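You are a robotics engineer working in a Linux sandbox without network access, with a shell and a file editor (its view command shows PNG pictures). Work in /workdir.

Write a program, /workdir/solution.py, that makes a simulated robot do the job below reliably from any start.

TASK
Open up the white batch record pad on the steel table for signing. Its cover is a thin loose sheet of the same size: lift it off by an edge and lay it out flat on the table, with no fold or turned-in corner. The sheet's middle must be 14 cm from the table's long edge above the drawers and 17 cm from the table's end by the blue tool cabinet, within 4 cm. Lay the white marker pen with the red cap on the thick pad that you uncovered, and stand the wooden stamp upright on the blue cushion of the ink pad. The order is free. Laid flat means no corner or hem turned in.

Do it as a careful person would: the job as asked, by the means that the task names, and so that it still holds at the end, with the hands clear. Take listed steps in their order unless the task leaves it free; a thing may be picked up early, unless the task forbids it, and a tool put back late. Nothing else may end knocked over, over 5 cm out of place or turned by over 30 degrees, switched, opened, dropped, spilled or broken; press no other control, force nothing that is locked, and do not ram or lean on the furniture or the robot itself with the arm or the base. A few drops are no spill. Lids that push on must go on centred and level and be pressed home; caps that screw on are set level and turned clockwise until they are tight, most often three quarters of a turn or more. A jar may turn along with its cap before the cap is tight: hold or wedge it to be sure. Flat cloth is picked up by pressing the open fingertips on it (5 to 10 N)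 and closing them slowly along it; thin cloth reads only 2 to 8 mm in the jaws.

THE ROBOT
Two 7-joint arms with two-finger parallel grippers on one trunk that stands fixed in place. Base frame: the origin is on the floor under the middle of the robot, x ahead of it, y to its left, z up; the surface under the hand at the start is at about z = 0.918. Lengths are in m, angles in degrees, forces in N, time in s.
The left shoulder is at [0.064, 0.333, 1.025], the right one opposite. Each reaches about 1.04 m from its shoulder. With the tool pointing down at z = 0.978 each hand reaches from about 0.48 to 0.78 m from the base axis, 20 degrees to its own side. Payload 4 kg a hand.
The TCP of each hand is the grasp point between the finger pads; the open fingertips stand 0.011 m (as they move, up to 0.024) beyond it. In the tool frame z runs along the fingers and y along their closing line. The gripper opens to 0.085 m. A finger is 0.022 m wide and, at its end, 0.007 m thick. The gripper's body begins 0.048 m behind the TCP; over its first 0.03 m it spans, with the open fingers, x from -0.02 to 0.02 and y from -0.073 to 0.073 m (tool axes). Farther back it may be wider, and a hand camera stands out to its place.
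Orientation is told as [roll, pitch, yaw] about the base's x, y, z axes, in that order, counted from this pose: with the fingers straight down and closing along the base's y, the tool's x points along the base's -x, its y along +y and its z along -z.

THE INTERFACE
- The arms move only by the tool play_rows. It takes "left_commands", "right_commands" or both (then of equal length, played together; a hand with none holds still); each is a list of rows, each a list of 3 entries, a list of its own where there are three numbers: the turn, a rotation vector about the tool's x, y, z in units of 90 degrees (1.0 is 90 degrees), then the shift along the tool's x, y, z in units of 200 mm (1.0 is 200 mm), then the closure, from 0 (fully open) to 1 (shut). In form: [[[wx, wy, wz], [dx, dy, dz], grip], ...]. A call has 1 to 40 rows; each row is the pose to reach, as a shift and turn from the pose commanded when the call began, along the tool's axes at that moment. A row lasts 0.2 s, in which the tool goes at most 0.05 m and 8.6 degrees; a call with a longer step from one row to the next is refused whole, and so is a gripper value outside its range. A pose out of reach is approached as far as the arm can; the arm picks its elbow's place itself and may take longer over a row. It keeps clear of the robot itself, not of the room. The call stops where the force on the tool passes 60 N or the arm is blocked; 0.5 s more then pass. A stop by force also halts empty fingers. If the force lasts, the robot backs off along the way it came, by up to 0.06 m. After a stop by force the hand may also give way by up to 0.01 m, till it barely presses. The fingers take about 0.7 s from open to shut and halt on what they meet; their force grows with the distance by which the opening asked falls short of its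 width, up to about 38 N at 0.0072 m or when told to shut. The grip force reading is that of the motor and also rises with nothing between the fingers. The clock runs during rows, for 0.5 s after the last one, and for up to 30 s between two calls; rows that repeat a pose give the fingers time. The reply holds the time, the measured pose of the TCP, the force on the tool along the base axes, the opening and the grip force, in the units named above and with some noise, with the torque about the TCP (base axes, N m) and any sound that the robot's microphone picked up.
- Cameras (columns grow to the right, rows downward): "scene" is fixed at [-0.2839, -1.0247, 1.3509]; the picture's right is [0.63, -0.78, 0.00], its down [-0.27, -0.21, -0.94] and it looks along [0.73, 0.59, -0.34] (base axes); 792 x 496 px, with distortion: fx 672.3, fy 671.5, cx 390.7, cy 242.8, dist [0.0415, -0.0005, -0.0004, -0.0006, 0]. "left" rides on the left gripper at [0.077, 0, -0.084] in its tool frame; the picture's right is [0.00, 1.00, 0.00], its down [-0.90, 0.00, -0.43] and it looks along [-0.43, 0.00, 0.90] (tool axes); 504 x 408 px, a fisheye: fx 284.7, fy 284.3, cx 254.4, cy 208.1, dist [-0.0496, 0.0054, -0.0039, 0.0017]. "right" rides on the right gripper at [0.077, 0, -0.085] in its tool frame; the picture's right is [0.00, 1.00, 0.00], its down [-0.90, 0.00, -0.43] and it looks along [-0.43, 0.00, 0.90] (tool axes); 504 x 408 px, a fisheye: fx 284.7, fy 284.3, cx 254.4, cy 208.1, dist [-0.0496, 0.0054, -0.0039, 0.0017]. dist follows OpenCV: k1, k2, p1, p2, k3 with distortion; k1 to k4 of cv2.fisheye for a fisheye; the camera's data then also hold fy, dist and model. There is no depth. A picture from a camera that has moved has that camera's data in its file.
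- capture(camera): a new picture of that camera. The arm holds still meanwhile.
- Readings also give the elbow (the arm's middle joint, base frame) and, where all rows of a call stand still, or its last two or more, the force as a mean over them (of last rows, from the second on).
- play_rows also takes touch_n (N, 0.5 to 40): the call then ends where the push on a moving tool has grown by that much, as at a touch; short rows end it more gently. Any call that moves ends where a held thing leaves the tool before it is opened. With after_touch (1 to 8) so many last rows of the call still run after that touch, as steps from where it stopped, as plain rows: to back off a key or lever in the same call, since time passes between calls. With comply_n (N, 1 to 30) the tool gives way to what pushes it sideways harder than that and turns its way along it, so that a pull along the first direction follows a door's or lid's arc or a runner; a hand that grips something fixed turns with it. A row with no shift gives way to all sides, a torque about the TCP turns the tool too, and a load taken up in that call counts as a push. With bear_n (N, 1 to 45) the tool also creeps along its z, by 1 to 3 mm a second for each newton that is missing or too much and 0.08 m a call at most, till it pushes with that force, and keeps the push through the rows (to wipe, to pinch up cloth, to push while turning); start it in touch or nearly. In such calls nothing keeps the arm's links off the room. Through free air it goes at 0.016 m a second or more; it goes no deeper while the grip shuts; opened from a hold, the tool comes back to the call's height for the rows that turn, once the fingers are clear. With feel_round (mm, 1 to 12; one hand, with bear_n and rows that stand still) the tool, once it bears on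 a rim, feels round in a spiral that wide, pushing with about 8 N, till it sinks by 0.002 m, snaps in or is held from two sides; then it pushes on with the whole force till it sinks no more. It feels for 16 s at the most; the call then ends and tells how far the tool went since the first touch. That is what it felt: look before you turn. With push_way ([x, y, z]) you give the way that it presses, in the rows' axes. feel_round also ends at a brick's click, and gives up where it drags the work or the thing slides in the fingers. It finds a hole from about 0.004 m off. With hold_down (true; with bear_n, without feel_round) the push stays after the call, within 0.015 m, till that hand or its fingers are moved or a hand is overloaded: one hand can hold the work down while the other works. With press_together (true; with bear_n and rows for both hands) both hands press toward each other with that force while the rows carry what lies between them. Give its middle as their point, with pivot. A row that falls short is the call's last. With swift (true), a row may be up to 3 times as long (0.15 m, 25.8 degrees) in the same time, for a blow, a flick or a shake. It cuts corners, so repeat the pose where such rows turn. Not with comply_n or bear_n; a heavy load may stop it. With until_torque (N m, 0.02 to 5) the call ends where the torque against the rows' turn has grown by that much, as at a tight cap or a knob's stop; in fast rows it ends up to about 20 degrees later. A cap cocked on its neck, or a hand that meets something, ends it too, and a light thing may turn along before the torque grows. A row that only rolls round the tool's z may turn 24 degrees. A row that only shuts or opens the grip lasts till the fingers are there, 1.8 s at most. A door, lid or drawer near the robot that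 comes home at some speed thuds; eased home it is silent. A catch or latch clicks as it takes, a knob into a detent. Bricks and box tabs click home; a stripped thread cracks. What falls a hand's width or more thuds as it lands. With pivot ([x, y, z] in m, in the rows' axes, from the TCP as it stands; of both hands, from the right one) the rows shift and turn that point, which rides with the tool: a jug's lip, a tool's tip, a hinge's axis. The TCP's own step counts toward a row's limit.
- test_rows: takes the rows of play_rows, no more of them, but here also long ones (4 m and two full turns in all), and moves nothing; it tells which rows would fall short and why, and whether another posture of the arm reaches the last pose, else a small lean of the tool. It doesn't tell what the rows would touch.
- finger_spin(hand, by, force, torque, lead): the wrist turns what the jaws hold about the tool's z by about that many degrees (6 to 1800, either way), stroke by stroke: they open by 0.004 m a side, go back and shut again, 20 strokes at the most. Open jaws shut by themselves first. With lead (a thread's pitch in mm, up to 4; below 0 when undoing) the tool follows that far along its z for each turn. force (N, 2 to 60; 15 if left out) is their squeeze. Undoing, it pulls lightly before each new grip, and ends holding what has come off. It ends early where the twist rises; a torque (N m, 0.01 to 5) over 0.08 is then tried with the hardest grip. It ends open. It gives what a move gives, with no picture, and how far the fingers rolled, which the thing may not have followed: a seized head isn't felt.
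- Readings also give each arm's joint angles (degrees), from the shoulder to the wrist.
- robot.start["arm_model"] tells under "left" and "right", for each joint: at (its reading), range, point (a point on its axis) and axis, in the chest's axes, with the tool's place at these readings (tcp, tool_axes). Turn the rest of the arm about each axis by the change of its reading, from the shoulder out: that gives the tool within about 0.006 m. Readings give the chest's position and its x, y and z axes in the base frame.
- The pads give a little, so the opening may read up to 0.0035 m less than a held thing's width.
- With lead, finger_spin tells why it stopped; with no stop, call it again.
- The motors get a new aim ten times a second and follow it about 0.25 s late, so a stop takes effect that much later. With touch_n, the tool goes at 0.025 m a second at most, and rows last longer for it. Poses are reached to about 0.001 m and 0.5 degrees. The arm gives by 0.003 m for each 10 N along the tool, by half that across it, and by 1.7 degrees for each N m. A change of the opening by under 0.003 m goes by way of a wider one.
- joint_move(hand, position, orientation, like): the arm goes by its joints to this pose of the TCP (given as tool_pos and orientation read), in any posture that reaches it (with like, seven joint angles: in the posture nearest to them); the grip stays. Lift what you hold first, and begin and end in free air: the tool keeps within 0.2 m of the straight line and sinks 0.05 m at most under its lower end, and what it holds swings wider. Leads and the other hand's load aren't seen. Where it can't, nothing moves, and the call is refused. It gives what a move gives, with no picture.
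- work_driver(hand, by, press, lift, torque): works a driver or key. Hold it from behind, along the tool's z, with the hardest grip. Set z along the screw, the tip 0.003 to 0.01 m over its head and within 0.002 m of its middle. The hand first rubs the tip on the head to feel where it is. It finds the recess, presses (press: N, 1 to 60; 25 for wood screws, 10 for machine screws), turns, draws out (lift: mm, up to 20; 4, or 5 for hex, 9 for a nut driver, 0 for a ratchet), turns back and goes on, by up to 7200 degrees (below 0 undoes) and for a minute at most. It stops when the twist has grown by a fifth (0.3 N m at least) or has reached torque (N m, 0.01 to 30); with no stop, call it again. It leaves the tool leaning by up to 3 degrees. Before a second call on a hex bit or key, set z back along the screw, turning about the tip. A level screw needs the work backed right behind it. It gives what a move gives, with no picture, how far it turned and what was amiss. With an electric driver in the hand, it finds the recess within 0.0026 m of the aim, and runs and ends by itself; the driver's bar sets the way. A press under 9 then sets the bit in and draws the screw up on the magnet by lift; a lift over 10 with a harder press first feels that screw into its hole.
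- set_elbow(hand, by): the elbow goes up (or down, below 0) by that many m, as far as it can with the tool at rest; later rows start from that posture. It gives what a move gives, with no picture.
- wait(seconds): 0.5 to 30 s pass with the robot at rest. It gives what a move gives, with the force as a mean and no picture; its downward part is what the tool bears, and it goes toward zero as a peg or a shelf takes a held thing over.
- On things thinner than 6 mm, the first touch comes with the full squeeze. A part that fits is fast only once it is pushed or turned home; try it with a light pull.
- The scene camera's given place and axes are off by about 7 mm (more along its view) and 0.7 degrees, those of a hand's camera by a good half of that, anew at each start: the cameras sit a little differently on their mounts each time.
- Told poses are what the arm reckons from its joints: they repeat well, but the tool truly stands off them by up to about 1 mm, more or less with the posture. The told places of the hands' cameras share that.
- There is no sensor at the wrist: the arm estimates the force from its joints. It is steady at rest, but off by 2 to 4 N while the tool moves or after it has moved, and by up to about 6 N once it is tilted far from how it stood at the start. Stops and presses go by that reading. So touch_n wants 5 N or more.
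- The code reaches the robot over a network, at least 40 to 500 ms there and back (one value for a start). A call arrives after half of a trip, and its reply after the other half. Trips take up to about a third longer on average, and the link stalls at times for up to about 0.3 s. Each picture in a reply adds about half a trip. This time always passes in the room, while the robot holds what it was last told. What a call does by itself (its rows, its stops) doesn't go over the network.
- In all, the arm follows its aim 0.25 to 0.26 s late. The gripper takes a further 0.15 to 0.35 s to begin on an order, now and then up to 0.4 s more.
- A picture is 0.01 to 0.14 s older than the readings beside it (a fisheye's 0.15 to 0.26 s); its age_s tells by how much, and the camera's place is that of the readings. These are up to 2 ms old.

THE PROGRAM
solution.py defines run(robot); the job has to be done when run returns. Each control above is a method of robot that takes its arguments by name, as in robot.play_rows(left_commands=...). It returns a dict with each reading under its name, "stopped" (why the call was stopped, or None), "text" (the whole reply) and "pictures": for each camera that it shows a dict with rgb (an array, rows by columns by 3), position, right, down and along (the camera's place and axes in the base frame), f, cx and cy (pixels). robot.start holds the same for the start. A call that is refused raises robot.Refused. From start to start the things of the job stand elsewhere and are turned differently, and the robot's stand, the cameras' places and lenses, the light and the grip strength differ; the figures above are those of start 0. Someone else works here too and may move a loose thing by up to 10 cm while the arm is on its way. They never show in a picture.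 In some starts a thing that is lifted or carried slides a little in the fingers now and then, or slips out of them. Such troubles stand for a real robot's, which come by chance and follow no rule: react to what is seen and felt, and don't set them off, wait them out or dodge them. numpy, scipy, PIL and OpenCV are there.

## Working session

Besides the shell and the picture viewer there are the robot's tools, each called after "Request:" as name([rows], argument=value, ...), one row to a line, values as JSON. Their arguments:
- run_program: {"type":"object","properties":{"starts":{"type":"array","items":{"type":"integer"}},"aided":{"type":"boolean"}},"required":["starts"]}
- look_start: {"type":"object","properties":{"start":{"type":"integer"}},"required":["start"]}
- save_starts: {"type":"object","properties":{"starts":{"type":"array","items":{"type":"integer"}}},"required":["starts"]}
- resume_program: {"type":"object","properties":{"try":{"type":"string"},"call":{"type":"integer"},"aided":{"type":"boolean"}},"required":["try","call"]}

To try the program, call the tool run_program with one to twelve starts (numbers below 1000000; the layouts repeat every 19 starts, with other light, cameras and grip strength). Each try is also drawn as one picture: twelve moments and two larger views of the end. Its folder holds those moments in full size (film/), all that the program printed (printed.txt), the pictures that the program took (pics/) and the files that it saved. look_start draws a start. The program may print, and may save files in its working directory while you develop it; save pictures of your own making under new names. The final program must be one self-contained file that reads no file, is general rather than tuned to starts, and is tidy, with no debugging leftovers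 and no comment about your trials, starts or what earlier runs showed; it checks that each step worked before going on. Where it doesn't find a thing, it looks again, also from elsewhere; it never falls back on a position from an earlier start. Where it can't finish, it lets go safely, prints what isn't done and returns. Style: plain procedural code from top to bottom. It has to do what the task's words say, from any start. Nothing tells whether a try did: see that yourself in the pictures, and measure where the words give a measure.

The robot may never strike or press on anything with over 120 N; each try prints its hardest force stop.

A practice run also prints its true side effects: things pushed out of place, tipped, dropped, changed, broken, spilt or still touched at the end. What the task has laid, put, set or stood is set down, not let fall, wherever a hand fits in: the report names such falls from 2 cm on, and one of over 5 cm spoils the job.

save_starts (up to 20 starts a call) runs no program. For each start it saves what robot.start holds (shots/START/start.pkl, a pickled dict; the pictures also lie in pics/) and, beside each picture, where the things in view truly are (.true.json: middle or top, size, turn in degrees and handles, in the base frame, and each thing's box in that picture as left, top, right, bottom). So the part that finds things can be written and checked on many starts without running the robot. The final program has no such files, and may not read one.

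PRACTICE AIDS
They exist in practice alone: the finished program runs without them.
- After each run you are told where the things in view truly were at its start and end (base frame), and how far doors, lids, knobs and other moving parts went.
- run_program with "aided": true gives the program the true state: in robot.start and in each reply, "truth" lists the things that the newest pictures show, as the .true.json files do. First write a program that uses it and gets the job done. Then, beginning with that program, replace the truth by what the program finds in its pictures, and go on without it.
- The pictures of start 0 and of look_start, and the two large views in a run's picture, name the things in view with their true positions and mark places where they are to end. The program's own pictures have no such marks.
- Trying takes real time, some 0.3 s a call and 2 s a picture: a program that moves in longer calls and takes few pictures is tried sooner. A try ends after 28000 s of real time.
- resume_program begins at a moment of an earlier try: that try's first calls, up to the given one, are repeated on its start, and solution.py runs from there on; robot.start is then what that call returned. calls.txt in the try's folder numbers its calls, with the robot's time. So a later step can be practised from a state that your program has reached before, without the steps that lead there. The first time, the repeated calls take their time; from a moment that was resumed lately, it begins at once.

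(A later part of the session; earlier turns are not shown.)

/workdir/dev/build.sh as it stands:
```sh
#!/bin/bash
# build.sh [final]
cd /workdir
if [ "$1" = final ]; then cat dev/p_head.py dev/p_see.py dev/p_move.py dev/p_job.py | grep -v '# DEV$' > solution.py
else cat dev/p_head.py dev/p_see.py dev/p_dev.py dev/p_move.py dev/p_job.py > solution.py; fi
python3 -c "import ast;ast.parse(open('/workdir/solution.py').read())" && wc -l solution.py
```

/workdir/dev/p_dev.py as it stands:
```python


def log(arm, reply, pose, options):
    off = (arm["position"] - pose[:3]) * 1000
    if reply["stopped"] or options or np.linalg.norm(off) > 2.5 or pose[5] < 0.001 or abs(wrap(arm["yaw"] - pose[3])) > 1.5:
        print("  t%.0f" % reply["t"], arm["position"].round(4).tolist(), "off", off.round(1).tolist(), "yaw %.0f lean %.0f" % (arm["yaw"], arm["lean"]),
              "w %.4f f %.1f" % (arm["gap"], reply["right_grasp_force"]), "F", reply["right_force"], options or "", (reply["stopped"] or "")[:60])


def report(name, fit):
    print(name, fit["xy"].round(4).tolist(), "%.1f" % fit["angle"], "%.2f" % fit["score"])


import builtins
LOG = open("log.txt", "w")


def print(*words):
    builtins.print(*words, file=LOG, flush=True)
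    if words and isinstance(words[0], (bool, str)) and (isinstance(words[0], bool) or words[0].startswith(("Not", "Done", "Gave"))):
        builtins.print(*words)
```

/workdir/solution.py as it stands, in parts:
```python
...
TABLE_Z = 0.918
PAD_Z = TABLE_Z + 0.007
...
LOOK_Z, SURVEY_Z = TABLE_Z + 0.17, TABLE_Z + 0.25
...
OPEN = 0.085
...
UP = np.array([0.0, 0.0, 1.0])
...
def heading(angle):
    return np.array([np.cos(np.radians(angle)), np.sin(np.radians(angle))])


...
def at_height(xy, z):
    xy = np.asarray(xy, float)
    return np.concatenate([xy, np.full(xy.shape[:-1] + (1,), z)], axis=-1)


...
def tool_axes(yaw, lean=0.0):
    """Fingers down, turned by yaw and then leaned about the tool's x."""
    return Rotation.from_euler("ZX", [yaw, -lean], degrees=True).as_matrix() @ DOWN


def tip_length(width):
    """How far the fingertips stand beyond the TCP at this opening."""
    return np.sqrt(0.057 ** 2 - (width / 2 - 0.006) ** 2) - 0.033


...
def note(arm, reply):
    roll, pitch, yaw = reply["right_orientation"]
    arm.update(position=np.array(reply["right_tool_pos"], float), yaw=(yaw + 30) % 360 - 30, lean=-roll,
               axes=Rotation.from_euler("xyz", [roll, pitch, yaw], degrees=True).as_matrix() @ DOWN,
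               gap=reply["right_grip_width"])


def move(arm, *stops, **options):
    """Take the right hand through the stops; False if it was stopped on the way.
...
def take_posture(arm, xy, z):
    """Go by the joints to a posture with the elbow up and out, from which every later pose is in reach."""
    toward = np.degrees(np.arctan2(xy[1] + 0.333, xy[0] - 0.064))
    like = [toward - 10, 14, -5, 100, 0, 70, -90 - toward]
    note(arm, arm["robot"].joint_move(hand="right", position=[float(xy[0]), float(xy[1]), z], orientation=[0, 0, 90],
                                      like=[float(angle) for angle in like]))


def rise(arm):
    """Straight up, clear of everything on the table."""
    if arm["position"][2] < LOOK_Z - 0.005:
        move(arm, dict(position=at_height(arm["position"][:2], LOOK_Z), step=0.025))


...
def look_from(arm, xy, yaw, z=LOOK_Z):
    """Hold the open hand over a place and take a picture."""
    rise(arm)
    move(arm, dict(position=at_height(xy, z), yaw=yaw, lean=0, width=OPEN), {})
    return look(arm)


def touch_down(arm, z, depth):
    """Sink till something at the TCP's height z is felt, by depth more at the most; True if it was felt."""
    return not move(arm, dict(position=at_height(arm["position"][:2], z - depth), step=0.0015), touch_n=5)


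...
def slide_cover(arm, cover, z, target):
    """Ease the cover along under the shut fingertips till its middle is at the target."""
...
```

Request:
resume_program(try="018_start4", call=44, aided=true)

```text
start 4: the program ran to its end; ended at 80 s after 5 calls; force stops 0; side effects: none; picture: runs/019_start4/film.png
truly, at the start (base frame, m): batch record sheet middle [0.42, -0.58, 0.925], its own corners [[0.368, -0.506, 0.925], [0.368, -0.654, 0.925], [0.473, -0.654, 0.925], [0.473, -0.506, 0.925]], 100% lying open; steel table top [0.52, -0.07, 0.918], turned 0.0 degrees; marker pen middle [0.319, -0.434, 0.927], turned -79.0 degrees; batch record pad middle [0.42, -0.58, 0.921], turned 90.0 degrees; rubber stamp middle [0.701, -0.293, 0.957], turned -163.0 degrees; ink pad top [0.45, -0.251, 0.932], turned -11.0 degrees; gold cap middle [0.61, -0.09, 1.007], turned -103.0 degrees; ink pad middle [0.457, -0.215, 0.926], turned -11.0 degrees; gold cap middle [0.621, 0.03, 1.007], turned -75.0 degrees; sample bottle middle [0.61, -0.09, 0.964], turned -103.0 degrees; reject bottle middle [0.621, 0.03, 0.964], turned -75.0 degrees; start button middle [0.607, -0.465, 0.982], slid to -0.0 (shut 0.0, open 0.004); stop button middle [0.607, -0.53, 0.982], slid to -0.0 (shut 0.0, open 0.004); gold cap middle [0.63, 0.159, 1.007], turned -99.0 degrees; gold cap middle [0.709, -0.021, 1.007], turned -75.0 degrees; jog button middle [0.607, -0.595, 0.982], slid to -0.0 (shut 0.0, open 0.004)
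truly, at the end (base frame, m): batch record sheet middle [0.406, -0.58, 0.925], its own corners [[0.354, -0.506, 0.925], [0.354, -0.654, 0.925], [0.459, -0.654, 0.925], [0.459, -0.506, 0.925]], 100% lying open; steel table top [0.52, -0.07, 0.918], turned 0.0 degrees; marker pen middle [0.319, -0.434, 0.927], turned -79.0 degrees; batch record pad middle [0.406, -0.58, 0.921], turned 90.0 degrees; rubber stamp middle [0.701, -0.293, 0.957], turned -163.0 degrees; ink pad top [0.45, -0.251, 0.932], turned -11.0 degrees; jog button middle [0.607, -0.595, 0.982], slid to -0.0 (shut 0.0, open 0.004); stop button middle [0.607, -0.53, 0.982], slid to -0.0 (shut 0.0, open 0.004); counter reset button middle [0.607, -0.66, 0.982], slid to -0.0 (shut 0.0, open 0.004); start button middle [0.607, -0.465, 0.982], slid to -0.0 (shut 0.0, open 0.004); carton belt switch middle [0.609, -0.72, 0.986], turned to 0.0 degrees (shut 0.0, open 90.0); direction switch middle [0.695, -0.565, 0.986], turned to 0.0 degrees (shut 0.0, open 90.0); speed dial middle [0.695, -0.475, 0.986], turned to 45.0 degrees (shut 0.0, open 90.0); gold cap middle [0.612, 0.271, 1.007], turned -114.0 degrees; right table drawer middle [0.432, -0.5, 0.761], slid to 0.0 (shut 0.0, open 0.3); gold cap middle [0.596, 0.421, 1.011], turned -89.0 degrees
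truly, parts that move: start button slides from 0 (shut) to 4 (open) mm: -0 at the start, -0 to -0 on the way, -0 at the end; stop button slides from 0 (shut) to 4 (open) mm: -0 at the start, -0 to -0 on the way, -0 at the end; jog button slides from 0 (shut) to 4 (open) mm: -0 at the start, -0 to -0 on the way, -0 at the end; speed dial turns from 0 (shut) to 90 (open) degrees: 45 at the start, 45 to 45 on the way, 45 at the end; direction switch turns from 0 (shut) to 90 (open) degrees: 0 at the start, 0 to 0 on the way, 0 at the end; counter reset button slides from 0 (shut) to 4 (open) mm: -0 at the start, -0 to -0 on the way, -0 at the end; carton belt switch turns from 0 (shut) to 90 (open) degrees: 0 at the start, 0 to 0 on the way, 0 at the end; emergency stop slides from 0 (shut) to 8 (open) mm: 0 at the start, 0 to 0 on the way, 0 at the end
entation: [0.0, -0.2, 30.0]
left_force: [1.5, 0.6, 0.6]
left_torque: [-0.11, 0.26, -0.09]
left_grip_width: 0.0853
left_grasp_force: 0.1
left_joint angles: [23.8, 3.4, 20.7, 65.3, -1.2, 111.3, 146.6]
left_elbow: [0.0882, 0.3239, 1.4449]
right_tool_pos: [0.4027, -0.5794, 0.9672]
right_orientation: [0.0, 0.0, 90.0]
right_force: [0.7, -2.3, 0.9]
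right_torque: [0.23, 0.03, -0.05]
right_grip_width: 0.0
right_grasp_force: 34.1
right_joint angles: [-27.4, 20.0, 12.0, 97.5, -4.6, 63.0, -49.2]
right_elbow: [0.186, -0.4019, 1.4201]
right joints allow a turn about the tool's z of: [180.0, -290.0]
chest position: [0.0001, -0.0001, 1.025]
chest axes: [[1.0, 0.0, 0.0], [0.0, 1.0, 0.0], [0.0, 0.0, 1.0]]
{'right_commands': [[[0.0, 0.0, 0.0], [0.0, 0.0, -0.12080000000000035], 1.0], [[0.0, 0.0, 0.0], [0.0, 0.0, -0.24160000000000015], 1.0], [[0.0, 0.0, 0.0], [0.0, 0.0, -0.36239999999999994], 1.0], [[0.0, 0.0, 0.0], [0.0, 0.0, -0.48320000000000085], 1.0], [[0.0, 0.0, 0.0], [0.0, 0.0, -0.6040000000000006], 1.0]]} 
-> t: 79.5
left_tool_pos: [0.3799, 0.2999, 1.2501]
left_orientation: [0.0, -0.2, 29.9]
left_force: [0.6, 0.2, 1.5]
left_torque: [0.04, 0.12, 0.07]
left_grip_width: 0.0853
left_grasp_force: 0.0
left_joint angles: [23.8, 3.4, 20.7, 65.3, -1.2, 111.3, 146.5]
left_elbow: [0.0871, 0.324, 1.4448]
right_tool_pos: [0.4031, -0.5793, 1.0882]
right_orientation: [-0.1, 0.0, 90.0]
right_force: [0.0, -1.6, 0.2]
right_torque: [0.14, 0.04, -0.07]
right_grip_width: 0.0
right_grasp_force: 33.8
right_joint angles: [-26.6, 15.2, 13.1, 81.1, -3.5, 84.0, -50.4]
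right_elbow: [0.157, -0.3849, 1.4301]
right joints allow a turn about the tool's z of: [130.0, -240.0]
chest position: [0.0001, -0.0001, 1.025]
chest axes: [[1.0, 0.0, 0.0], [0.0, 1.0, 0.0], [0.0, 0.0, 1.0]]
[('batch record sheet', [0.406, -0.58, 0.925], 0.926), ('steel table', None, None), ('marker pen', [0.319, -0.434, 0.927], None), ('batch record pad', [0.406, -0.58, 0.921], None), ('rubber stamp', [0.701, -0.293, 0.957], None), ('ink pad', None, None), ('jog button', [0.607, -0.595, 0.982], None), ('stop button', [0.607, -0.53, 0.982], None), ('counter reset button', [0.607, -0.66, 0.982], None), ('start button', [0.607, -0.465, 0.982], None), ('carton belt switch', [0.609, -0.72, 0.986], None), ('direction switch', [0.695, -0.565, 0.986], None), ('speed dial', [0.695, -0.475, 0.986], None), ('gold cap', [0.612, 0.271, 1.007], None), ('right table drawer', [0.432, -0.5, 0.761], None), ('gold cap', [0.596, 0.421, 1.011], None)]
```

```bash
cd /workdir; grep -v "^left_\|^chest\|elbow\|joint" runs/019_start4/printed.txt | cut -c1-700; grep -h "bear_n" runs/*/log.txt
```

```text
t: 73.1
right_tool_pos: [0.4174, -0.5797, 0.9488]
right_orientation: [0.1, -0.2, 89.9]
right_force: [-0.3, -0.1, 0.2]
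right_torque: [0.09, 0.04, -0.01]
right_grip_width: 0.0
right_grasp_force: 33.8
stopped in row 10 (right hand): the force on the tool changed by as much as was asked; the commanded pose now lies on the row's line, as far along as the tool got
{'right_commands': [[[-2.887377434531039e-19, 0.002222218837585083, 3.878507479796316e-06], [0.0, 0.0, 0.0], 1.0], [[-2.887377434531039e-19, 0.002222218837585083, 3.878507479796316e-06], [0.0, 0.0, 0.0], 1.0], [[-2.887377434531039e-19, 0.002222218837585083, 3.878507479796316e-06], [-0.00037556250557333924, 0.014000653195821942, 2.57467421567304e-05], 1.0], [[-2.887377434531039e-19, 0.002222218837585083, 3.878507479796316e-06], [-0.000751125011146679, 0.028001306391643607, 5.149348431346031e-05], 1.0], [[-2.887377434531039e-19, 0.002222218837585083, 3.878507479796316e-06], [-0.0011266875167205734, 0.042001959587465554, 7.724022647019266e-05], 1.0], [[-2.887377434531039e-19, 0.0022222188375850
-> t: 75.4
right_tool_pos: [0.4039, -0.5795, 0.9487]
right_orientation: [-0.2, 0.0, 89.9]
right_force: [2.8, -1.8, 2.9]
right_torque: [0.26, 0.27, -0.03]
right_grip_width: 0.0
right_grasp_force: 31.9
t: 76.7
right_tool_pos: [0.4039, -0.5795, 0.9487]
right_orientation: [-0.2, 0.0, 89.9]
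right_force: [2.8, -1.7, 3.1]
right_mean force: [2.81, -1.67, 2.93]
right_torque: [0.22, 0.26, -0.04]
right_grip_width: 0.0
right_grasp_force: 32.2
{'right_commands': [[[0.0, 0.0, 0.0], [-7.228014483236743e-21, -0.00011635504717412514, -0.03333313025525989], 1.0], [[0.0, 0.0, 0.0], [-1.4456028966473365e-20, -0.00023271009434824836, -0.06666626051051923], 1.0], [[0.0, 0.0, 0.0], [-2.1684043449710108e-20, -0.00034906514152237354, -0.09999939076577913], 1.0]]} 
-> t: 77.9
right_tool_pos: [0.4027, -0.5794, 0.9672]
right_orientation: [0.0, 0.0, 90.0]
right_force: [0.7, -2.3, 0.9]
right_torque: [0.23, 0.03, -0.05]
right_grip_width: 0.0
right_grasp_force: 34.1
{'right_commands': [[[0.0, 0.0, 0.0], [0.0, 0.0, -0.12080000000000035], 1.0], [[0.0, 0.0, 0.0], [0.0, 0.0, -0.24160000000000015], 1.0], [[0.0, 0.0, 0.0], [0.0, 0.0, -0.36239999999999994], 1.0], [[0.0, 0.0, 0.0], [0.0, 0.0, -0.48320000000000085], 1.0], [[0.0, 0.0, 0.0], [0.0, 0.0, -0.6040000000000006], 1.0]]} 
-> t: 79.5
right_tool_pos: [0.4031, -0.5793, 1.0882]
right_orientation: [-0.1, 0.0, 90.0]
right_force: [0.0, -1.6, 0.2]
right_torque: [0.14, 0.04, -0.07]
right_grip_width: 0.0
right_grasp_force: 33.8
[('batch record sheet', [0.406, -0.58, 0.925], 0.926), ('steel table', None, None), ('marker pen', [0.319, -0.434, 0.927], None), ('batch record pad', [0.406, -0.58, 0.921], None), ('rubber stamp', [0.701, -0.293, 0.957], None), ('ink pad', None, None), ('jog button', [0.607, -0.595, 0.982], None), ('stop button', [0.607, -0.53, 0.982], None), ('counter reset button', [0.607, -0.66, 0.982], None), ('start button', [0.607, -0.465, 0.982], None), ('carton belt switch', [0.609, -0.72, 0.986], None), ('direction switch', [0.695, -0.565, 0.986], None), ('speed dial', [0.695, -0.475, 0.986], None), ('gold cap', [0.612, 0.271,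 1.007], None), ('right table drawer', [0.432, -0.5, 0.761], None), ('gol
  t65 [0.3482, -0.5802, 0.95] off [-0.0, -0.4, 0.4] yaw 90 lean -0 w 0.0000 f 35.1 F [2.1, 0.2, 2.5] {'bear_n': 3} 
  t98 [0.3493, -0.5799, 0.9498] off [1.1, -0.1, 0.1] yaw 90 lean 0 w 0.0000 f 30.7 F [1.6, -0.3, 2.3] {'bear_n': 3} 
  t80 [0.4013, -0.5758, 0.9499] off [0.3, 1.2, 0.1] yaw 90 lean 0 w 0.0000 f 18.6 F [2.1, 0.1, 2.9] {'bear_n': 3} 
  t63 [0.3984, -0.5802, 0.9498] off [0.1, -0.3, 0.0] yaw 90 lean -0 w 0.0000 f 19.5 F [0.3, -0.7, 3.5] {'bear_n': 3} 
  t111 [0.3484, -0.5803, 0.9496] off [0.4, -0.3, -0.4] yaw 90 lean 0 w 0.0000 f 31.0 F [2.1, -0.3, 3.6] {'bear_n': 3} 
  t153 [0.3478, -0.5795, 0.9498] off [-0.2, 0.5, 0.1] yaw 90 lean 0 w 0.0000 f 34.8 F [2.0, 0.7, 3.6] {'bear_n': 3} 
  t78 [0.3528, -0.5799, 0.9498] off [-1.2, 0.1, 0.0] yaw 90 lean -0 w 0.0000 f 35.4 F [-1.6, -0.1, 3.1] {'bear_n': 3} 
  t114 [0.3544, -0.5803, 0.9498] off [0.4, -0.3, 0.0] yaw 90 lean 0 w 0.0000 f 35.6 F [1.1, 0.5, 4.9] {'bear_n': 3} 
  t151 [0.3534, -0.5796, 0.9498] off [-0.6, 0.4, -0.1] yaw 90 lean -0 w 0.0000 f 23.5 F [2.0, 0.3, 3.4] {'bear_n': 3} 
  t187 [0.3537, -0.5803, 0.9497] off [-0.3, -0.3, 0.0] yaw 90 lean -0 w 0.0000 f 31.6 F [0.8, 0.2, 1.0] {'bear_n': 3} 
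  t223 [0.3541, -0.5804, 0.9497] off [0.1, -0.4, -0.1] yaw 90 lean 0 w 0.0000 f 35.0 F [1.3, -0.3, 3.1] {'bear_n': 3} 
  t260 [0.3553, -0.5795, 0.9498] off [1.3, 0.5, -0.2] yaw 90 lean 0 w 0.0000 f 30.9 F [0.5, 0.2, 3.1] {'bear_n': 3} 
  t297 [0.3543, -0.5796, 0.9496] off [0.3, 0.4, -0.4] yaw 90 lean -0 w 0.0000 f 35.4 F [0.4, -0.6, 3.2] {'bear_n': 3} 
  t333 [0.354, -0.5794, 0.9499] off [0.0, 0.6, -0.1] yaw 90 lean 0 w 0.0000 f 35.3 F [0.9, 1.4, 3.2] {'bear_n': 3} 
  t71 [0.4043, -0.5596, 0.9492] off [0.3, 0.2, 0.0] yaw 90 lean 0 w 0.0000 f 22.7 F [0.4, 1.4, 5.0] {'bear_n': 3} 
  t88 [0.4071, -0.5761, 0.9499] off [1.0, 0.6, 0.0] yaw 90 lean 0 w 0.0000 f 19.5 F [3.0, 0.6, 3.6] {'bear_n': 3} 
  t75 [0.4038, -0.5796, 0.9486] off [0.4, -0.3, 0.0] yaw 90 lean 0 w 0.0000 f 32.2 F [3.0, -1.7, 2.9] {'bear_n': 3} 
  t74 [0.3549, -0.5799, 0.9499] off [1.0, -0.5, -0.1] yaw 90 lean 0 w 0.0000 f 14.9 F [2.2, 2.9, 3.0] {'bear_n': 3} 
  t75 [0.4039, -0.5795, 0.9487] off [0.5, -0.2, -0.1] yaw 90 lean 0 w 0.0000 f 31.9 F [2.8, -1.8, 2.9] {'bear_n': 3} 
```

```bash
cd /workdir
cat > dev/e13.py <<'EOF'

def run(robot):
    print = builtins.print
    arm = dict(robot=robot, width=0.0, camera_shift=np.zeros(3))
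    note(arm, robot.start)
    last = {}
    orig = robot.play_rows
    class R:
        def play_rows(self, **k):
            r = orig(**k); last.update(r); return r
        def capture(self, **k): return robot.capture(**k)
    arm["robot"] = R()
    def truth():
        r = robot.capture(camera="right")
        d = {t["name"]: t for t in r["truth"]}
        return np.array(d["batch record sheet"]["own_corners"]).mean(0), np.array(d["batch record pad"]["centre"]) if "batch record pad" in d else np.full(3, np.nan)
    contact = PAD_Z + tip_length(0)
    sign = -1
    first = True
    for step, touch, bear in [(0.0005, 5, 3), (0.0005, 5, 3), (0.0015, 5, 3), (0.0015, 5, 3), (0.0005, 3, 2), (0.0005, 3, 2), (0.003, 10, 3), (0.003, 10, 3), (0.0005, 5, 6), (0.0005, 5, 6), (0.0005, 5, 10), (0.0005, 5, 10), (0.0005, 2, 1), (0.0005, 2, 1)]:
        s0, p0 = truth()
        if not first:
            move(arm, dict(position=at_height(s0[:2] + [-0.0025, 0], contact + 0.01), rows=3))
        first = False
        if step < 0.001: move(arm, dict(position=at_height(arm["position"][:2], contact + 0.004), rows=3))
        ok = move(arm, dict(position=at_height(arm["position"][:2], contact - 0.008), step=step), touch_n=touch)
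        z1, f1 = arm["position"][2], last["right_force"]
        move(arm, dict(rows=2), dict(position=arm["position"] + [sign * 0.014, 0, 0], step=0.003), {}, bear_n=bear)
        z2, f2 = arm["position"][2], last["right_force"]
        ok = move(arm, dict(position=arm["position"] + 0.02 * UP, step=0.01))
        move(arm, dict(position=arm["position"] + 0.06 * UP))
        s1, p1 = truth()
        print(step, touch, bear, "z", z1, f1, z2, f2, "sheet", ((s1 - s0) * 1000).round(1), "pad", ((p1 - p0) * 1000).round(1), ok)
        sign = -sign
EOF
dev/build.sh; cat dev/e13.py >> solution.py
```

```text
772 solution.py
```

Request:
resume_program(try="018_start4", call=43, aided=true)

```text
start 4: the program ran to its end; ended at 208 s after 107 calls; force stops 0; side effects: none; picture: runs/020_start4/film.png
truly, at the start (base frame, m): batch record sheet middle [0.42, -0.58, 0.925], its own corners [[0.368, -0.506, 0.925], [0.368, -0.654, 0.925], [0.473, -0.654, 0.925], [0.473, -0.506, 0.925]], 100% lying open; steel table top [0.52, -0.07, 0.918], turned 0.0 degrees; marker pen middle [0.319, -0.434, 0.927], turned -79.0 degrees; batch record pad middle [0.42, -0.58, 0.921], turned 90.0 degrees; rubber stamp middle [0.701, -0.293, 0.957], turned -163.0 degrees; ink pad top [0.45, -0.251, 0.932], turned -11.0 degrees; gold cap middle [0.61, -0.09, 1.007], turned -103.0 degrees; ink pad middle [0.457, -0.215, 0.926], turned -11.0 degrees; gold cap middle [0.621, 0.03, 1.007], turned -75.0 degrees; sample bottle middle [0.61, -0.09, 0.964], turned -103.0 degrees; reject bottle middle [0.621, 0.03, 0.964], turned -75.0 degrees; start button middle [0.607, -0.465, 0.982], slid to -0.0 (shut 0.0, open 0.004); stop button middle [0.607, -0.53, 0.982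], slid to -0.0 (shut 0.0, open 0.004); gold cap middle [0.63, 0.159, 1.007], turned -99.0 degrees; gold cap middle [0.709, -0.021, 1.007], turned -75.0 degrees; jog button middle [0.607, -0.595, 0.982], slid to -0.0 (shut 0.0, open 0.004)
truly, at the end (base frame, m): batch record sheet middle [0.418, -0.578, 0.925], its own corners [[0.366, -0.504, 0.925], [0.365, -0.652, 0.925], [0.47, -0.653, 0.925], [0.471, -0.505, 0.925]], 100% lying open; steel table top [0.52, -0.07, 0.918], turned 0.0 degrees; marker pen middle [0.319, -0.434, 0.927], turned -79.0 degrees; batch record pad middle [0.406, -0.581, 0.921], turned 90.0 degrees; rubber stamp middle [0.701, -0.293, 0.957], turned -163.0 degrees; ink pad top [0.45, -0.251, 0.932], turned -11.0 degrees; jog button middle [0.607, -0.595, 0.982], slid to -0.0 (shut 0.0, open 0.004); stop button middle [0.607, -0.53, 0.982], slid to -0.0 (shut 0.0, open 0.004); counter reset button middle [0.607, -0.66, 0.982], slid to -0.0 (shut 0.0, open 0.004); start button middle [0.607, -0.465, 0.982], slid to -0.0 (shut 0.0, open 0.004); carton belt switch middle [0.609, -0.72, 0.986], turned to 0.0 degrees (shut 0.0, open 90.0); right table drawer middle [0.432, -0.5, 0.761], slid to 0.0 (shut 0.0, open 0.3); direction switch middle [0.695, -0.565, 0.986], turned to 0.0 degrees (shut 0.0, open 90.0); speed dial middle [0.695, -0.475, 0.986], turned to 45.0 degrees (shut 0.0, open 90.0); emergency stop middle [0.619, -0.84, 1.005], slid to 0.0 (shut 0.0, open 0.008); gold cap middle [0.612, 0.271, 1.007], turned -114.0 degrees
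truly, parts that move: start button slides from 0 (shut) to 4 (open) mm: -0 at the start, -0 to -0 on the way, -0 at the end; stop button slides from 0 (shut) to 4 (open) mm: -0 at the start, -0 to -0 on the way, -0 at the end; jog button slides from 0 (shut) to 4 (open) mm: -0 at the start, -0 to -0 on the way, -0 at the end; speed dial turns from 0 (shut) to 90 (open) degrees: 45 at the start, 45 to 45 on the way, 45 at the end; direction switch turns from 0 (shut) to 90 (open) degrees: 0 at the start, 0 to 0 on the way, 0 at the end; counter reset button slides from 0 (shut) to 4 (open) mm: -0 at the start, -0 to -0 on the way, -0 at the end; carton belt switch turns from 0 (shut) to 90 (open) degrees: 0 at the start, 0 to 0 on the way, 0 at the end; emergency stop slides from 0 (shut) to 8 (open) mm: 0 at the start, 0 to 0 on the way, 0 at the end
0.0005 5 3 z 0.9486 [-0.6, 0.0, -0.4] 0.9487 [2.1, -0.4, 4.0] sheet [-15.   -0.5   0. ] pad [-14.  -1.   0.] True
0.0005 5 3 z 0.9496 [-0.1, 1.3, 1.7] 0.9494 [-0.6, -0.3, 3.6] sheet [14.  0.  0.] pad [0. 0. 0.] True
0.0015 5 3 z 0.9497 [-1.2, -0.2, 0.6] 0.9496 [1.0, -2.0, 3.9] sheet [-13.5   0.8   0. ] pad [0. 0. 0.] True
0.0015 5 3 z 0.9496 [-1.4, 0.1, -0.3] 0.9498 [-2.1, 0.8, 3.2] sheet [14.  -0.3  0. ] pad [0. 0. 0.] True
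0.0005 3 2 z 0.9498 [-0.7, -0.6, 1.9] 0.9497 [1.3, 0.6, 2.0] sheet [-14.5   0.    0. ] pad [0. 0. 0.] True
0.0005 3 2 z 0.9496 [-1.0, 0.6, 0.1] 0.9497 [-0.5, 0.6, 3.0] sheet [14.5  0.   0. ] pad [0. 0. 0.] True
0.003 10 3 z 0.9497 [-0.4, 0.0, -0.2] 0.9496 [0.5, -1.0, 2.8] sheet [-14.   0.   0.] pad [0. 0. 0.] True
0.003 10 3 z 0.9495 [-0.2, 0.4, 0.2] 0.9496 [-1.9, -0.2, 4.0] sheet [13.5  0.5  0. ] pad [0. 0. 0.] True
0.0005 5 6 z 0.9497 [0.3, -0.6, 1.7] 0.9495 [1.2, 0.2, 4.8] sheet [-15.    0.5   0. ] pad [0. 0. 0.] True
0.0005 5 6 z 0.9496 [-0.9, 0.4, 2.0] 0.9497 [-2.1, -0.5, 5.2] sheet [13.5  0.   0. ] pad [0. 0. 0.] True
0.0005 5 10 z 0.9497 [-0.2, 0.0, 2.3] 0.9497 [0.9, -1.1, 8.3] sheet [-14.5   0.5   0. ] pad [0. 0. 0.] True
0.0005 5 10 z 0.9498 [-0.7, -0.8, 2.4] 0.9497 [-3.3, -0.3, 9.7] sheet [14.5 -1.   0. ] pad [0. 0. 0.] True
0.0005 2 1 z 0.9495 [-0.5, -1.8, 0.9] 0.9496 [-0.1, -0.8, 0.7] sheet [-15.   1.   0.] pad [0. 0. 0.] True
0.0005 2 1 z 0.9496 [-0.2, -1.9, -0.4] 0.9496 [-1.2, -1.3, 2.9] sheet [15.  0.  0.] pad [0. 0. 0.] True
```

```bash
cd /workdir; cat > dev/e13.py <<'EOF'

def run(robot):
    print = builtins.print
    arm = dict(robot=robot, width=0.0, camera_shift=np.zeros(3))
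    note(arm, robot.start)
    last = {}
    orig = robot.play_rows
    class R:
        def play_rows(self, **k):
            r = orig(**k); last.update(r); return r
        def capture(self, **k): return robot.capture(**k)
    arm["robot"] = R()
    def truth():
        r = robot.capture(camera="right")
        d = {t["name"]: t for t in r["truth"]}
        return d["batch record sheet"]
    contact = PAD_Z + tip_length(0)
    p0 = arm["position"][:2].copy()
    print(truth())
    spots = [p0, p0, p0] + [np.array([0.42 + dx, -0.58 + dy]) for dy in (0, 0.003, 0.007, 0.012) for dx in (-0.02, -0.012, -0.006, -0.003, 0, 0.003, 0.008)]
    for i, p in enumerate(spots):
        if i:
            move(arm, dict(position=at_height(arm["position"][:2], contact + 0.008), rows=2), dict(position=at_height(p, contact + 0.008), rows=2), {})
        ok = move(arm, dict(position=at_height(arm["position"][:2], contact - 0.008), step=0.0015), touch_n=5)
        print(((arm["position"] - [0.42, -0.58, 0.9497]) * 1000).round(1), last["right_force"])
    print(truth())
EOF
dev/build.sh; cat dev/e13.py >> solution.py
```

```text
772 solution.py
```

Request:
resume_program(try="018_start4", call=43, aided=true)

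```text
start 4: the program ran to its end; ended at 187 s after 63 calls; force stops 0; side effects: batch sheet is still touched; picture: runs/021_start4/film.png
truly, at the start (base frame, m): batch record sheet middle [0.42, -0.58, 0.925], its own corners [[0.368, -0.506, 0.925], [0.368, -0.654, 0.925], [0.473, -0.654, 0.925], [0.473, -0.506, 0.925]], 100% lying open; steel table top [0.52, -0.07, 0.918], turned 0.0 degrees; marker pen middle [0.319, -0.434, 0.927], turned -79.0 degrees; batch record pad middle [0.42, -0.58, 0.921], turned 90.0 degrees; rubber stamp middle [0.701, -0.293, 0.957], turned -163.0 degrees; ink pad top [0.45, -0.251, 0.932], turned -11.0 degrees; gold cap middle [0.61, -0.09, 1.007], turned -103.0 degrees; ink pad middle [0.457, -0.215, 0.926], turned -11.0 degrees; gold cap middle [0.621, 0.03, 1.007], turned -75.0 degrees; sample bottle middle [0.61, -0.09, 0.964], turned -103.0 degrees; reject bottle middle [0.621, 0.03, 0.964], turned -75.0 degrees; start button middle [0.607, -0.465, 0.982], slid to -0.0 (shut 0.0, open 0.004); stop button middle [0.607, -0.53, 0.982], slid to -0.0 (shut 0.0, open 0.004); gold cap middle [0.63, 0.159, 1.007], turned -99.0 degrees; gold cap middle [0.709, -0.021, 1.007], turned -75.0 degrees; jog button middle [0.607, -0.595, 0.982], slid to -0.0 (shut 0.0, open 0.004)
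truly, at the end (base frame, m): batch record sheet middle [0.421, -0.579, 0.925], its own corners [[0.369, -0.505, 0.925], [0.369, -0.653, 0.925], [0.474, -0.653, 0.925], [0.474, -0.505, 0.925]], 100% lying open; steel table top [0.52, -0.07, 0.918], turned 0.0 degrees; marker pen middle [0.319, -0.434, 0.927], turned -79.0 degrees; batch record pad middle [0.42, -0.58, 0.921], turned 90.0 degrees; rubber stamp middle [0.701, -0.293, 0.957], turned -163.0 degrees; ink pad top [0.45, -0.251, 0.932], turned -11.0 degrees; jog button middle [0.607, -0.595, 0.982], slid to -0.0 (shut 0.0, open 0.004); stop button middle [0.607, -0.53, 0.982], slid to -0.0 (shut 0.0, open 0.004); right table drawer middle [0.432, -0.5, 0.761], slid to 0.0 (shut 0.0, open 0.3); counter reset button middle [0.607, -0.66, 0.982], slid to -0.0 (shut 0.0, open 0.004); start button middle [0.607, -0.465, 0.982], slid to -0.0 (shut 0.0, open 0.004); carton belt switch middle [0.609, -0.72, 0.986], turned to 0.0 degrees (shut 0.0, open 90.0); direction switch middle [0.695, -0.565, 0.986], turned to 0.0 degrees (shut 0.0, open 90.0); speed dial middle [0.695, -0.475, 0.986], turned to 45.0 degrees (shut 0.0, open 90.0); gold cap middle [0.612, 0.271, 1.007], turned -114.0 degrees; ink pad middle [0.457, -0.215, 0.926], turned -11.0 degrees
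truly, parts that move: start button slides from 0 (shut) to 4 (open) mm: -0 at the start, -0 to -0 on the way, -0 at the end; stop button slides from 0 (shut) to 4 (open) mm: -0 at the start, -0 to -0 on the way, -0 at the end; jog button slides from 0 (shut) to 4 (open) mm: -0 at the start, -0 to -0 on the way, -0 at the end; counter reset button slides from 0 (shut) to 4 (open) mm: -0 at the start, -0 to -0 on the way, -0 at the end; right table drawer slides from 0 (shut) to 300 (open) mm: 0 at the start, 0 to 0 on the way, 0 at the end; carton belt switch turns from 0 (shut) to 90 (open) degrees: 0 at the start, 0 to 0 on the way, 0 at the end; direction switch turns from 0 (shut) to 90 (open) degrees: 0 at the start, 0 to 0 on the way, 0 at the end; speed dial turns from 0 (shut) to 90 (open) degrees: 45 at the start, 45 to 45 on the way, 45 at the end
{'name': 'batch record sheet', 'centre': [0.42, -0.58, 0.925], 'corners': [[0.473, -0.506, 0.925], [0.368, -0.506, 0.925], [0.368, -0.654, 0.925], [0.473, -0.654, 0.925]], 'top_z': 0.926, 'own_corners': [[0.368, -0.506, 0.925], [0.368, -0.654, 0.925], [0.473, -0.654, 0.925], [0.473, -0.506, 0.925]], 'lies_open': 1.0}
[-2.2  0.2  0.1] [-0.6, -0.5, -0.2]
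[-4.1  0.7  0. ] [0.4, 1.6, 0.6]
[-3.3  0.5  0.1] [0.2, -0.9, 2.5]
[-20.4   0.7  -0.2] [0.5, 0.9, 1.4]
[-12.2  -0.6  -0.1] [0.9, 0.6, 1.8]
[-5.5  0.3  0. ] [-1.1, 1.1, 1.0]
[-2.8  0.   0. ] [-1.2, -0.3, 1.0]
[-1.1  0.  -0.1] [-0.5, 0.1, 1.2]
[ 3.4 -0.2 -0.1] [-0.5, -0.4, 0.1]
[8.  0.3 0. ] [-0.4, 0.3, 0.6]
[-19.7   3.4   0.1] [-0.4, -0.6, 1.7]
[-12.    2.2  -0.3] [-1.3, -1.1, 1.4]
[-6.   3.8  0. ] [0.6, -1.9, 0.2]
[-2.2  2.3 -0.3] [-0.9, 0.1, 0.8]
[-0.6  3.  -0.1] [0.6, 0.5, 1.3]
[ 3.   3.2 -0.1] [-1.2, -2.1, 1.3]
[8.2 3.3 0.1] [-1.3, 0.1, 0.2]
[-20.2   6.6   0. ] [0.6, 0.4, 0.7]
[-11.4   7.5   0. ] [0.6, 0.2, 0.2]
[-6.7  7.4  0. ] [-0.4, -0.4, 1.2]
[-2.4  6.6 -0.1] [-1.1, 0.2, 1.5]
[-0.1  6.7  0. ] [1.0, 0.5, 2.3]
[ 2.7  6.7 -0.1] [0.2, 0.2, 0.7]
[7.9 7.9 0. ] [-0.5, -0.7, 1.1]
[-19.7  11.7   0. ] [0.1, -0.7, 0.5]
[-12.6  12.3   0.1] [0.0, -1.3, 1.3]
[-5.3 11.3 -0.1] [0.0, 0.4, 2.5]
[-3.3 11.9  0.1] [-1.1, -0.8, 0.4]
[ 0.1 12.6 -0.1] [0.0, -0.3, 0.9]
[ 3.7 11.6  0. ] [0.0, -0.5, 1.5]
[ 7.4 12.3 -0.1] [0.1, 1.2, 2.1]
{'name': 'batch record sheet', 'centre': [0.421, -0.579, 0.925], 'corners': [[0.474, -0.505, 0.925], [0.369, -0.505, 0.925], [0.369, -0.653, 0.925], [0.474, -0.653, 0.925]], 'top_z': 0.926, 'own_corners': [[0.369, -0.505, 0.925], [0.369, -0.653, 0.925], [0.474, -0.653, 0.925], [0.474, -0.505, 0.925]], 'lies_open': 1.0}
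```

```bash
cd /workdir; cat > dev/e13.py <<'EOF'

def run(robot):
    print = builtins.print
    arm = dict(robot=robot, width=0.0, camera_shift=np.zeros(3))
    note(arm, robot.start)
    last = {}
    orig = robot.play_rows
    class R:
        def play_rows(self, **k):
            r = orig(**k); last.update(r); return r
        def capture(self, **k): return robot.capture(**k)
    arm["robot"] = R()
    def truth():
        r = robot.capture(camera="right")
        d = {t["name"]: t for t in r["truth"]}
        return d["batch record sheet"], d["batch record pad"]
    contact = PAD_Z + tip_length(0)
    print(arm["position"], *truth())
    for i in range(2):
        ok = move(arm, dict(position=at_height(arm["position"][:2], contact + 0.006), step=0.001), {})
        print(ok, arm["position"], *truth())
        ok = move(arm, dict(position=at_height(arm["position"][:2], contact - 0.008), step=0.0015), touch_n=5)
        print(((arm["position"] - [0.42, -0.58, 0.9497]) * 1000).round(1), last["right_force"])
    move(arm, dict(rows=2), dict(position=arm["position"] + [-0.014, 0, 0], step=0.003), {}, bear_n=3)
    ok = move(arm, dict(position=arm["position"] + 0.02 * UP, step=0.01))
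    print(*truth())
EOF
dev/build.sh; cat dev/e13.py >> solution.py
python3 -c "
from PIL import Image
a=[Image.open(f'runs/018_start4/pics/{n}_right.png').crop((170,70,330,260)).resize((640,760),Image.LANCZOS) for n in ('050','059')]
import glob
b=Image.open(sorted(glob.glob('runs/018_start10/pics/05[5-9]_right.png')+glob.glob('runs/018_start10/pics/06[0-2]_right.png'))[0]).crop((170,70,330,260)).resize((640,760),Image.LANCZOS)
m=Image.new('RGB',(1920,760))
for i,x in enumerate(a+[b]): m.paste(x,(640*i,0))
m.save('dev/m.png')"
```

```text
772 solution.py
```

Request:
resume_program(try="018_start4", call=44, aided=true)

```text
start 4: the program ran to its end; ended at 85 s after 10 calls; force stops 0; side effects: none; picture: runs/022_start4/film.png
truly, at the start (base frame, m): batch record sheet middle [0.42, -0.58, 0.925], its own corners [[0.368, -0.506, 0.925], [0.368, -0.654, 0.925], [0.473, -0.654, 0.925], [0.473, -0.506, 0.925]], 100% lying open; steel table top [0.52, -0.07, 0.918], turned 0.0 degrees; marker pen middle [0.319, -0.434, 0.927], turned -79.0 degrees; batch record pad middle [0.42, -0.58, 0.921], turned 90.0 degrees; rubber stamp middle [0.701, -0.293, 0.957], turned -163.0 degrees; ink pad top [0.45, -0.251, 0.932], turned -11.0 degrees; gold cap middle [0.61, -0.09, 1.007], turned -103.0 degrees; ink pad middle [0.457, -0.215, 0.926], turned -11.0 degrees; gold cap middle [0.621, 0.03, 1.007], turned -75.0 degrees; sample bottle middle [0.61, -0.09, 0.964], turned -103.0 degrees; reject bottle middle [0.621, 0.03, 0.964], turned -75.0 degrees; start button middle [0.607, -0.465, 0.982], slid to -0.0 (shut 0.0, open 0.004); stop button middle [0.607, -0.53, 0.982], slid to -0.0 (shut 0.0, open 0.004); gold cap middle [0.63,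 0.159, 1.007], turned -99.0 degrees; gold cap middle [0.709, -0.021, 1.007], turned -75.0 degrees; jog button middle [0.607, -0.595, 0.982], slid to -0.0 (shut 0.0, open 0.004)
truly, at the end (base frame, m): batch record sheet middle [0.405, -0.58, 0.925], its own corners [[0.353, -0.506, 0.924], [0.353, -0.654, 0.924], [0.458, -0.654, 0.925], [0.458, -0.506, 0.925]], 100% lying open; steel table top [0.52, -0.07, 0.918], turned 0.0 degrees; marker pen middle [0.319, -0.434, 0.927], turned -79.0 degrees; batch record pad middle [0.42, -0.58, 0.921], turned 90.0 degrees; rubber stamp middle [0.701, -0.293, 0.957], turned -163.0 degrees; ink pad top [0.45, -0.251, 0.932], turned -11.0 degrees; jog button middle [0.607, -0.595, 0.982], slid to -0.0 (shut 0.0, open 0.004); stop button middle [0.607, -0.53, 0.982], slid to -0.0 (shut 0.0, open 0.004); counter reset button middle [0.607, -0.66, 0.982], slid to -0.0 (shut 0.0, open 0.004); right table drawer middle [0.432, -0.5, 0.761], slid to 0.0 (shut 0.0, open 0.3); start button middle [0.607, -0.465, 0.982], slid to -0.0 (shut 0.0, open 0.004); carton belt switch middle [0.609, -0.72, 0.986], turned to 0.0 degrees (shut 0.0, open 90.0); direction switch middle [0.695, -0.565, 0.986], turned to 0.0 degrees (shut 0.0, open 90.0); speed dial middle [0.695, -0.475, 0.986], turned to 45.0 degrees (shut 0.0, open 90.0); gold cap middle [0.612, 0.271, 1.007], turned -114.0 degrees; emergency stop middle [0.619, -0.84, 1.005], slid to 0.0 (shut 0.0, open 0.008)
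truly, parts that move: start button slides from 0 (shut) to 4 (open) mm: -0 at the start, -0 to -0 on the way, -0 at the end; stop button slides from 0 (shut) to 4 (open) mm: -0 at the start, -0 to -0 on the way, -0 at the end; jog button slides from 0 (shut) to 4 (open) mm: -0 at the start, -0 to -0 on the way, -0 at the end; right table drawer slides from 0 (shut) to 300 (open) mm: 0 at the start, 0 to 0 on the way, 0 at the end; counter reset button slides from 0 (shut) to 4 (open) mm: -0 at the start, -0 to -0 on the way, -0 at the end; carton belt switch turns from 0 (shut) to 90 (open) degrees: 0 at the start, 0 to 0 on the way, 0 at the end; direction switch turns from 0 (shut) to 90 (open) degrees: 0 at the start, 0 to 0 on the way, 0 at the end; speed dial turns from 0 (shut) to 90 (open) degrees: 45 at the start, 45 to 45 on the way, 45 at the end
[ 0.4174 -0.5797  0.9488] {'name': 'batch record sheet', 'centre': [0.42, -0.58, 0.925], 'corners': [[0.473, -0.506, 0.925], [0.368, -0.506, 0.925], [0.368, -0.654, 0.925], [0.473, -0.654, 0.925]], 'top_z': 0.926, 'own_corners': [[0.368, -0.506, 0.925], [0.368, -0.654, 0.925], [0.473, -0.654, 0.925], [0.473, -0.506, 0.925]], 'lies_open': 1.0} {'name': 'batch record pad', 'centre': [0.42, -0.58, 0.921], 'size': [0.148, 0.105, 0.007], 'yaw': 90.0, 'tilt': 0, 'foot_top_z': [0.918, 0.925]}
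True [ 0.4172 -0.5792  0.9545] {'name': 'batch record sheet', 'centre': [0.42, -0.58, 0.925], 'corners': [[0.473, -0.506, 0.925], [0.368, -0.506, 0.925], [0.368, -0.654, 0.925], [0.473, -0.654, 0.925]], 'top_z': 0.926, 'own_corners': [[0.368, -0.506, 0.925], [0.368, -0.654, 0.925], [0.473, -0.654, 0.925], [0.473, -0.506, 0.925]], 'lies_open': 1.0} {'name': 'batch record pad', 'centre': [0.42, -0.58, 0.921], 'size': [0.148, 0.105, 0.007], 'yaw': 90.0, 'tilt': 0, 'foot_top_z': [0.918, 0.925]}
[-2.5  0.4  0. ] [0.8, 1.0, -0.4]
True [ 0.4169 -0.5792  0.9548] {'name': 'batch record sheet', 'centre': [0.42, -0.58, 0.925], 'corners': [[0.473, -0.506, 0.925], [0.368, -0.506, 0.925], [0.368, -0.654, 0.925], [0.473, -0.654, 0.925]], 'top_z': 0.926, 'own_corners': [[0.368, -0.506, 0.925], [0.368, -0.654, 0.925], [0.473, -0.654, 0.925], [0.473, -0.506, 0.925]], 'lies_open': 1.0} {'name': 'batch record pad', 'centre': [0.42, -0.58, 0.921], 'size': [0.148, 0.105, 0.007], 'yaw': 90.0, 'tilt': 0, 'foot_top_z': [0.918, 0.925]}
[-2.3  0.5  0.1] [-0.6, -0.4, 0.6]
{'name': 'batch record sheet', 'centre': [0.405, -0.58, 0.925], 'corners': [[0.458, -0.506, 0.925], [0.353, -0.506, 0.924], [0.353, -0.654, 0.924], [0.458, -0.654, 0.925]], 'top_z': 0.926, 'own_corners': [[0.353, -0.506, 0.924], [0.353, -0.654, 0.924], [0.458, -0.654, 0.925], [0.458, -0.506, 0.925]], 'lies_open': 1.0} {'name': 'batch record pad', 'centre': [0.42, -0.58, 0.921], 'size': [0.148, 0.105, 0.007], 'yaw': 90.0, 'tilt': 0, 'foot_top_z': [0.918, 0.925]}
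```

View /workdir/dev/m.png

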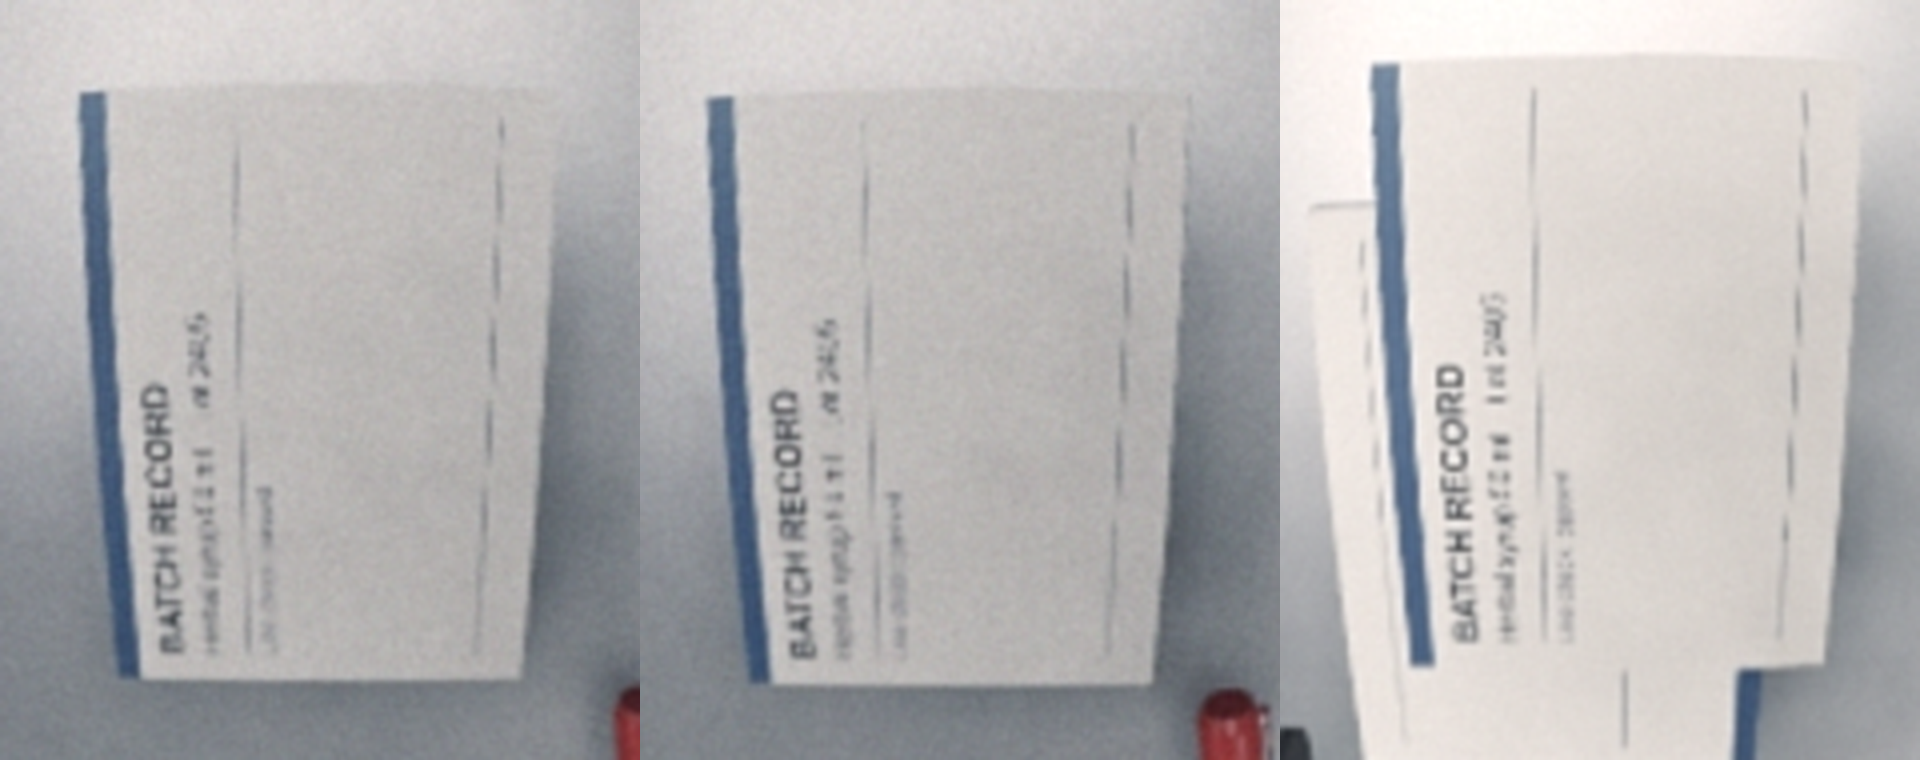

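```bash
cd /workdir
cat > dev/e14.py <<'EOF'

def run(robot):
    print = builtins.print
    arm = dict(robot=robot, width=OPEN, camera_shift=np.zeros(3))
    note(arm, robot.start)
    def truth(name="batch record sheet"):
        r = robot.capture(camera="right")
        return [t for t in r["truth"] if t["name"] == name][0]
    def tip_at(place, lean, width, **pace):
        reach = tool_axes(yaw, lean) @ [0, width / 2, tip_length(width)]
        return dict(position=place - reach, yaw=yaw, lean=lean, width=width, **pace)
    def tip():
        return arm["position"] + arm["axes"] @ [0, arm["width"] / 2, tip_length(arm["width"])]
    def depth():
        c = np.array(truth()["own_corners"])
        return "%.1f w%.1f" % (1000 * (tip() - c[:2].mean(0)) @ arm["axes"][:, 2], 1000 * arm["gap"])
    first = True
    for lean, over, width, push, fwd, up, lean1 in VARIANTS:
        pad = np.array(truth("batch record pad")["centre"][:2])
        c = np.array(truth()["own_corners"]).mean(0)
        if first:
            move(arm, dict(position=at_height(c[:2], 0.98), width=0), dict(position=at_height(c[:2], 0.956), rows=3))
            touch_down(arm, 0.9487, 0.008)
            first = False
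        slide_cover(arm, dict(xy=c[:2]), PAD_Z, pad + [-over / 1000, -0.03])
        rise(arm)
        C = np.array(truth()["own_corners"]); c = C.mean(0)
        d = (C[2:].mean(0) - C[:2].mean(0))[:2]
        facing = np.degrees(np.arctan2(d[1], d[0])); yaw, ahead = facing + 90, at_height(heading(facing), 0)
        edge = at_height(c[:2], TABLE_Z) - 0.0525 * ahead
        take_posture(arm, c[:2], LOOK_Z)
        move(arm, dict(width=width))
        move(arm, tip_at(edge - 0.006 * ahead + 0.032 * UP, lean, width), tip_at(edge - 0.006 * ahead + 0.012 * UP, lean, width, rows=3))
        move(arm, tip_at(edge - 0.006 * ahead - 0.003 * UP, lean, width, step=0.001), touch_n=5)
        move(arm, dict(position=arm["position"] + push / 1000 * ahead, step=0.002), touch_n=15)
        d0 = depth()
        ok = move(arm, tip_at(tip() + fwd / 1000 * ahead + up / 1000 * UP, lean1, width, rows=5), touch_n=15)
        d1 = depth()
        move(arm, dict(width=0))
        d2 = depth()
        move(arm, tip_at(tip() + 0.003 * ahead + 0.025 * UP, lean1, 0, step=0.005))
        move(arm, tip_at(tip() + 0.022 * ahead + 0.07 * UP, 55, 0, step=0.008))
        d3 = depth()
        end = np.array([pad[0] - 0.0525, pad[1] - 0.02, PAD_Z + 0.018])
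        move(arm, tip_at(end + 0.005 * ahead + 0.04 * UP, 55, 0, step=0.006), tip_at(end, 55, 0, step=0.006), touch_n=10)
        here = arm["position"]
        move(arm, dict(width=0.008), dict(position=here - 0.004 * UP, rows=2), dict(position=here - 0.02 * ahead - 0.004 * UP, rows=4), dict(position=here - 0.02 * ahead + 0.05 * UP, rows=3))
        look_from(arm, pad, 90)
        t = truth()
        print((lean, over, width, push, fwd, up, lean1), "over %.1f" % (1000 * (pad[0] - c[0])), ok, "depth", d0, "|", d1, "|", d2, "|", d3, "| end", t["centre"], [k[2] for k in t["own_corners"]], t["top_z"], t["lies_open"])
EOF
dev/build.sh; (echo "VARIANTS=[(43,15,.02,10,6,10,58),(43,15,.02,10,4,5,55),(43,15,.02,10,6,10,50),(43,15,.02,10,8,12,43),(43,15,.02,10,3,4,48),(43,15,.02,10,0,0,43)]"; cat dev/e14.py) >> solution.py
```

```text
772 solution.py
```

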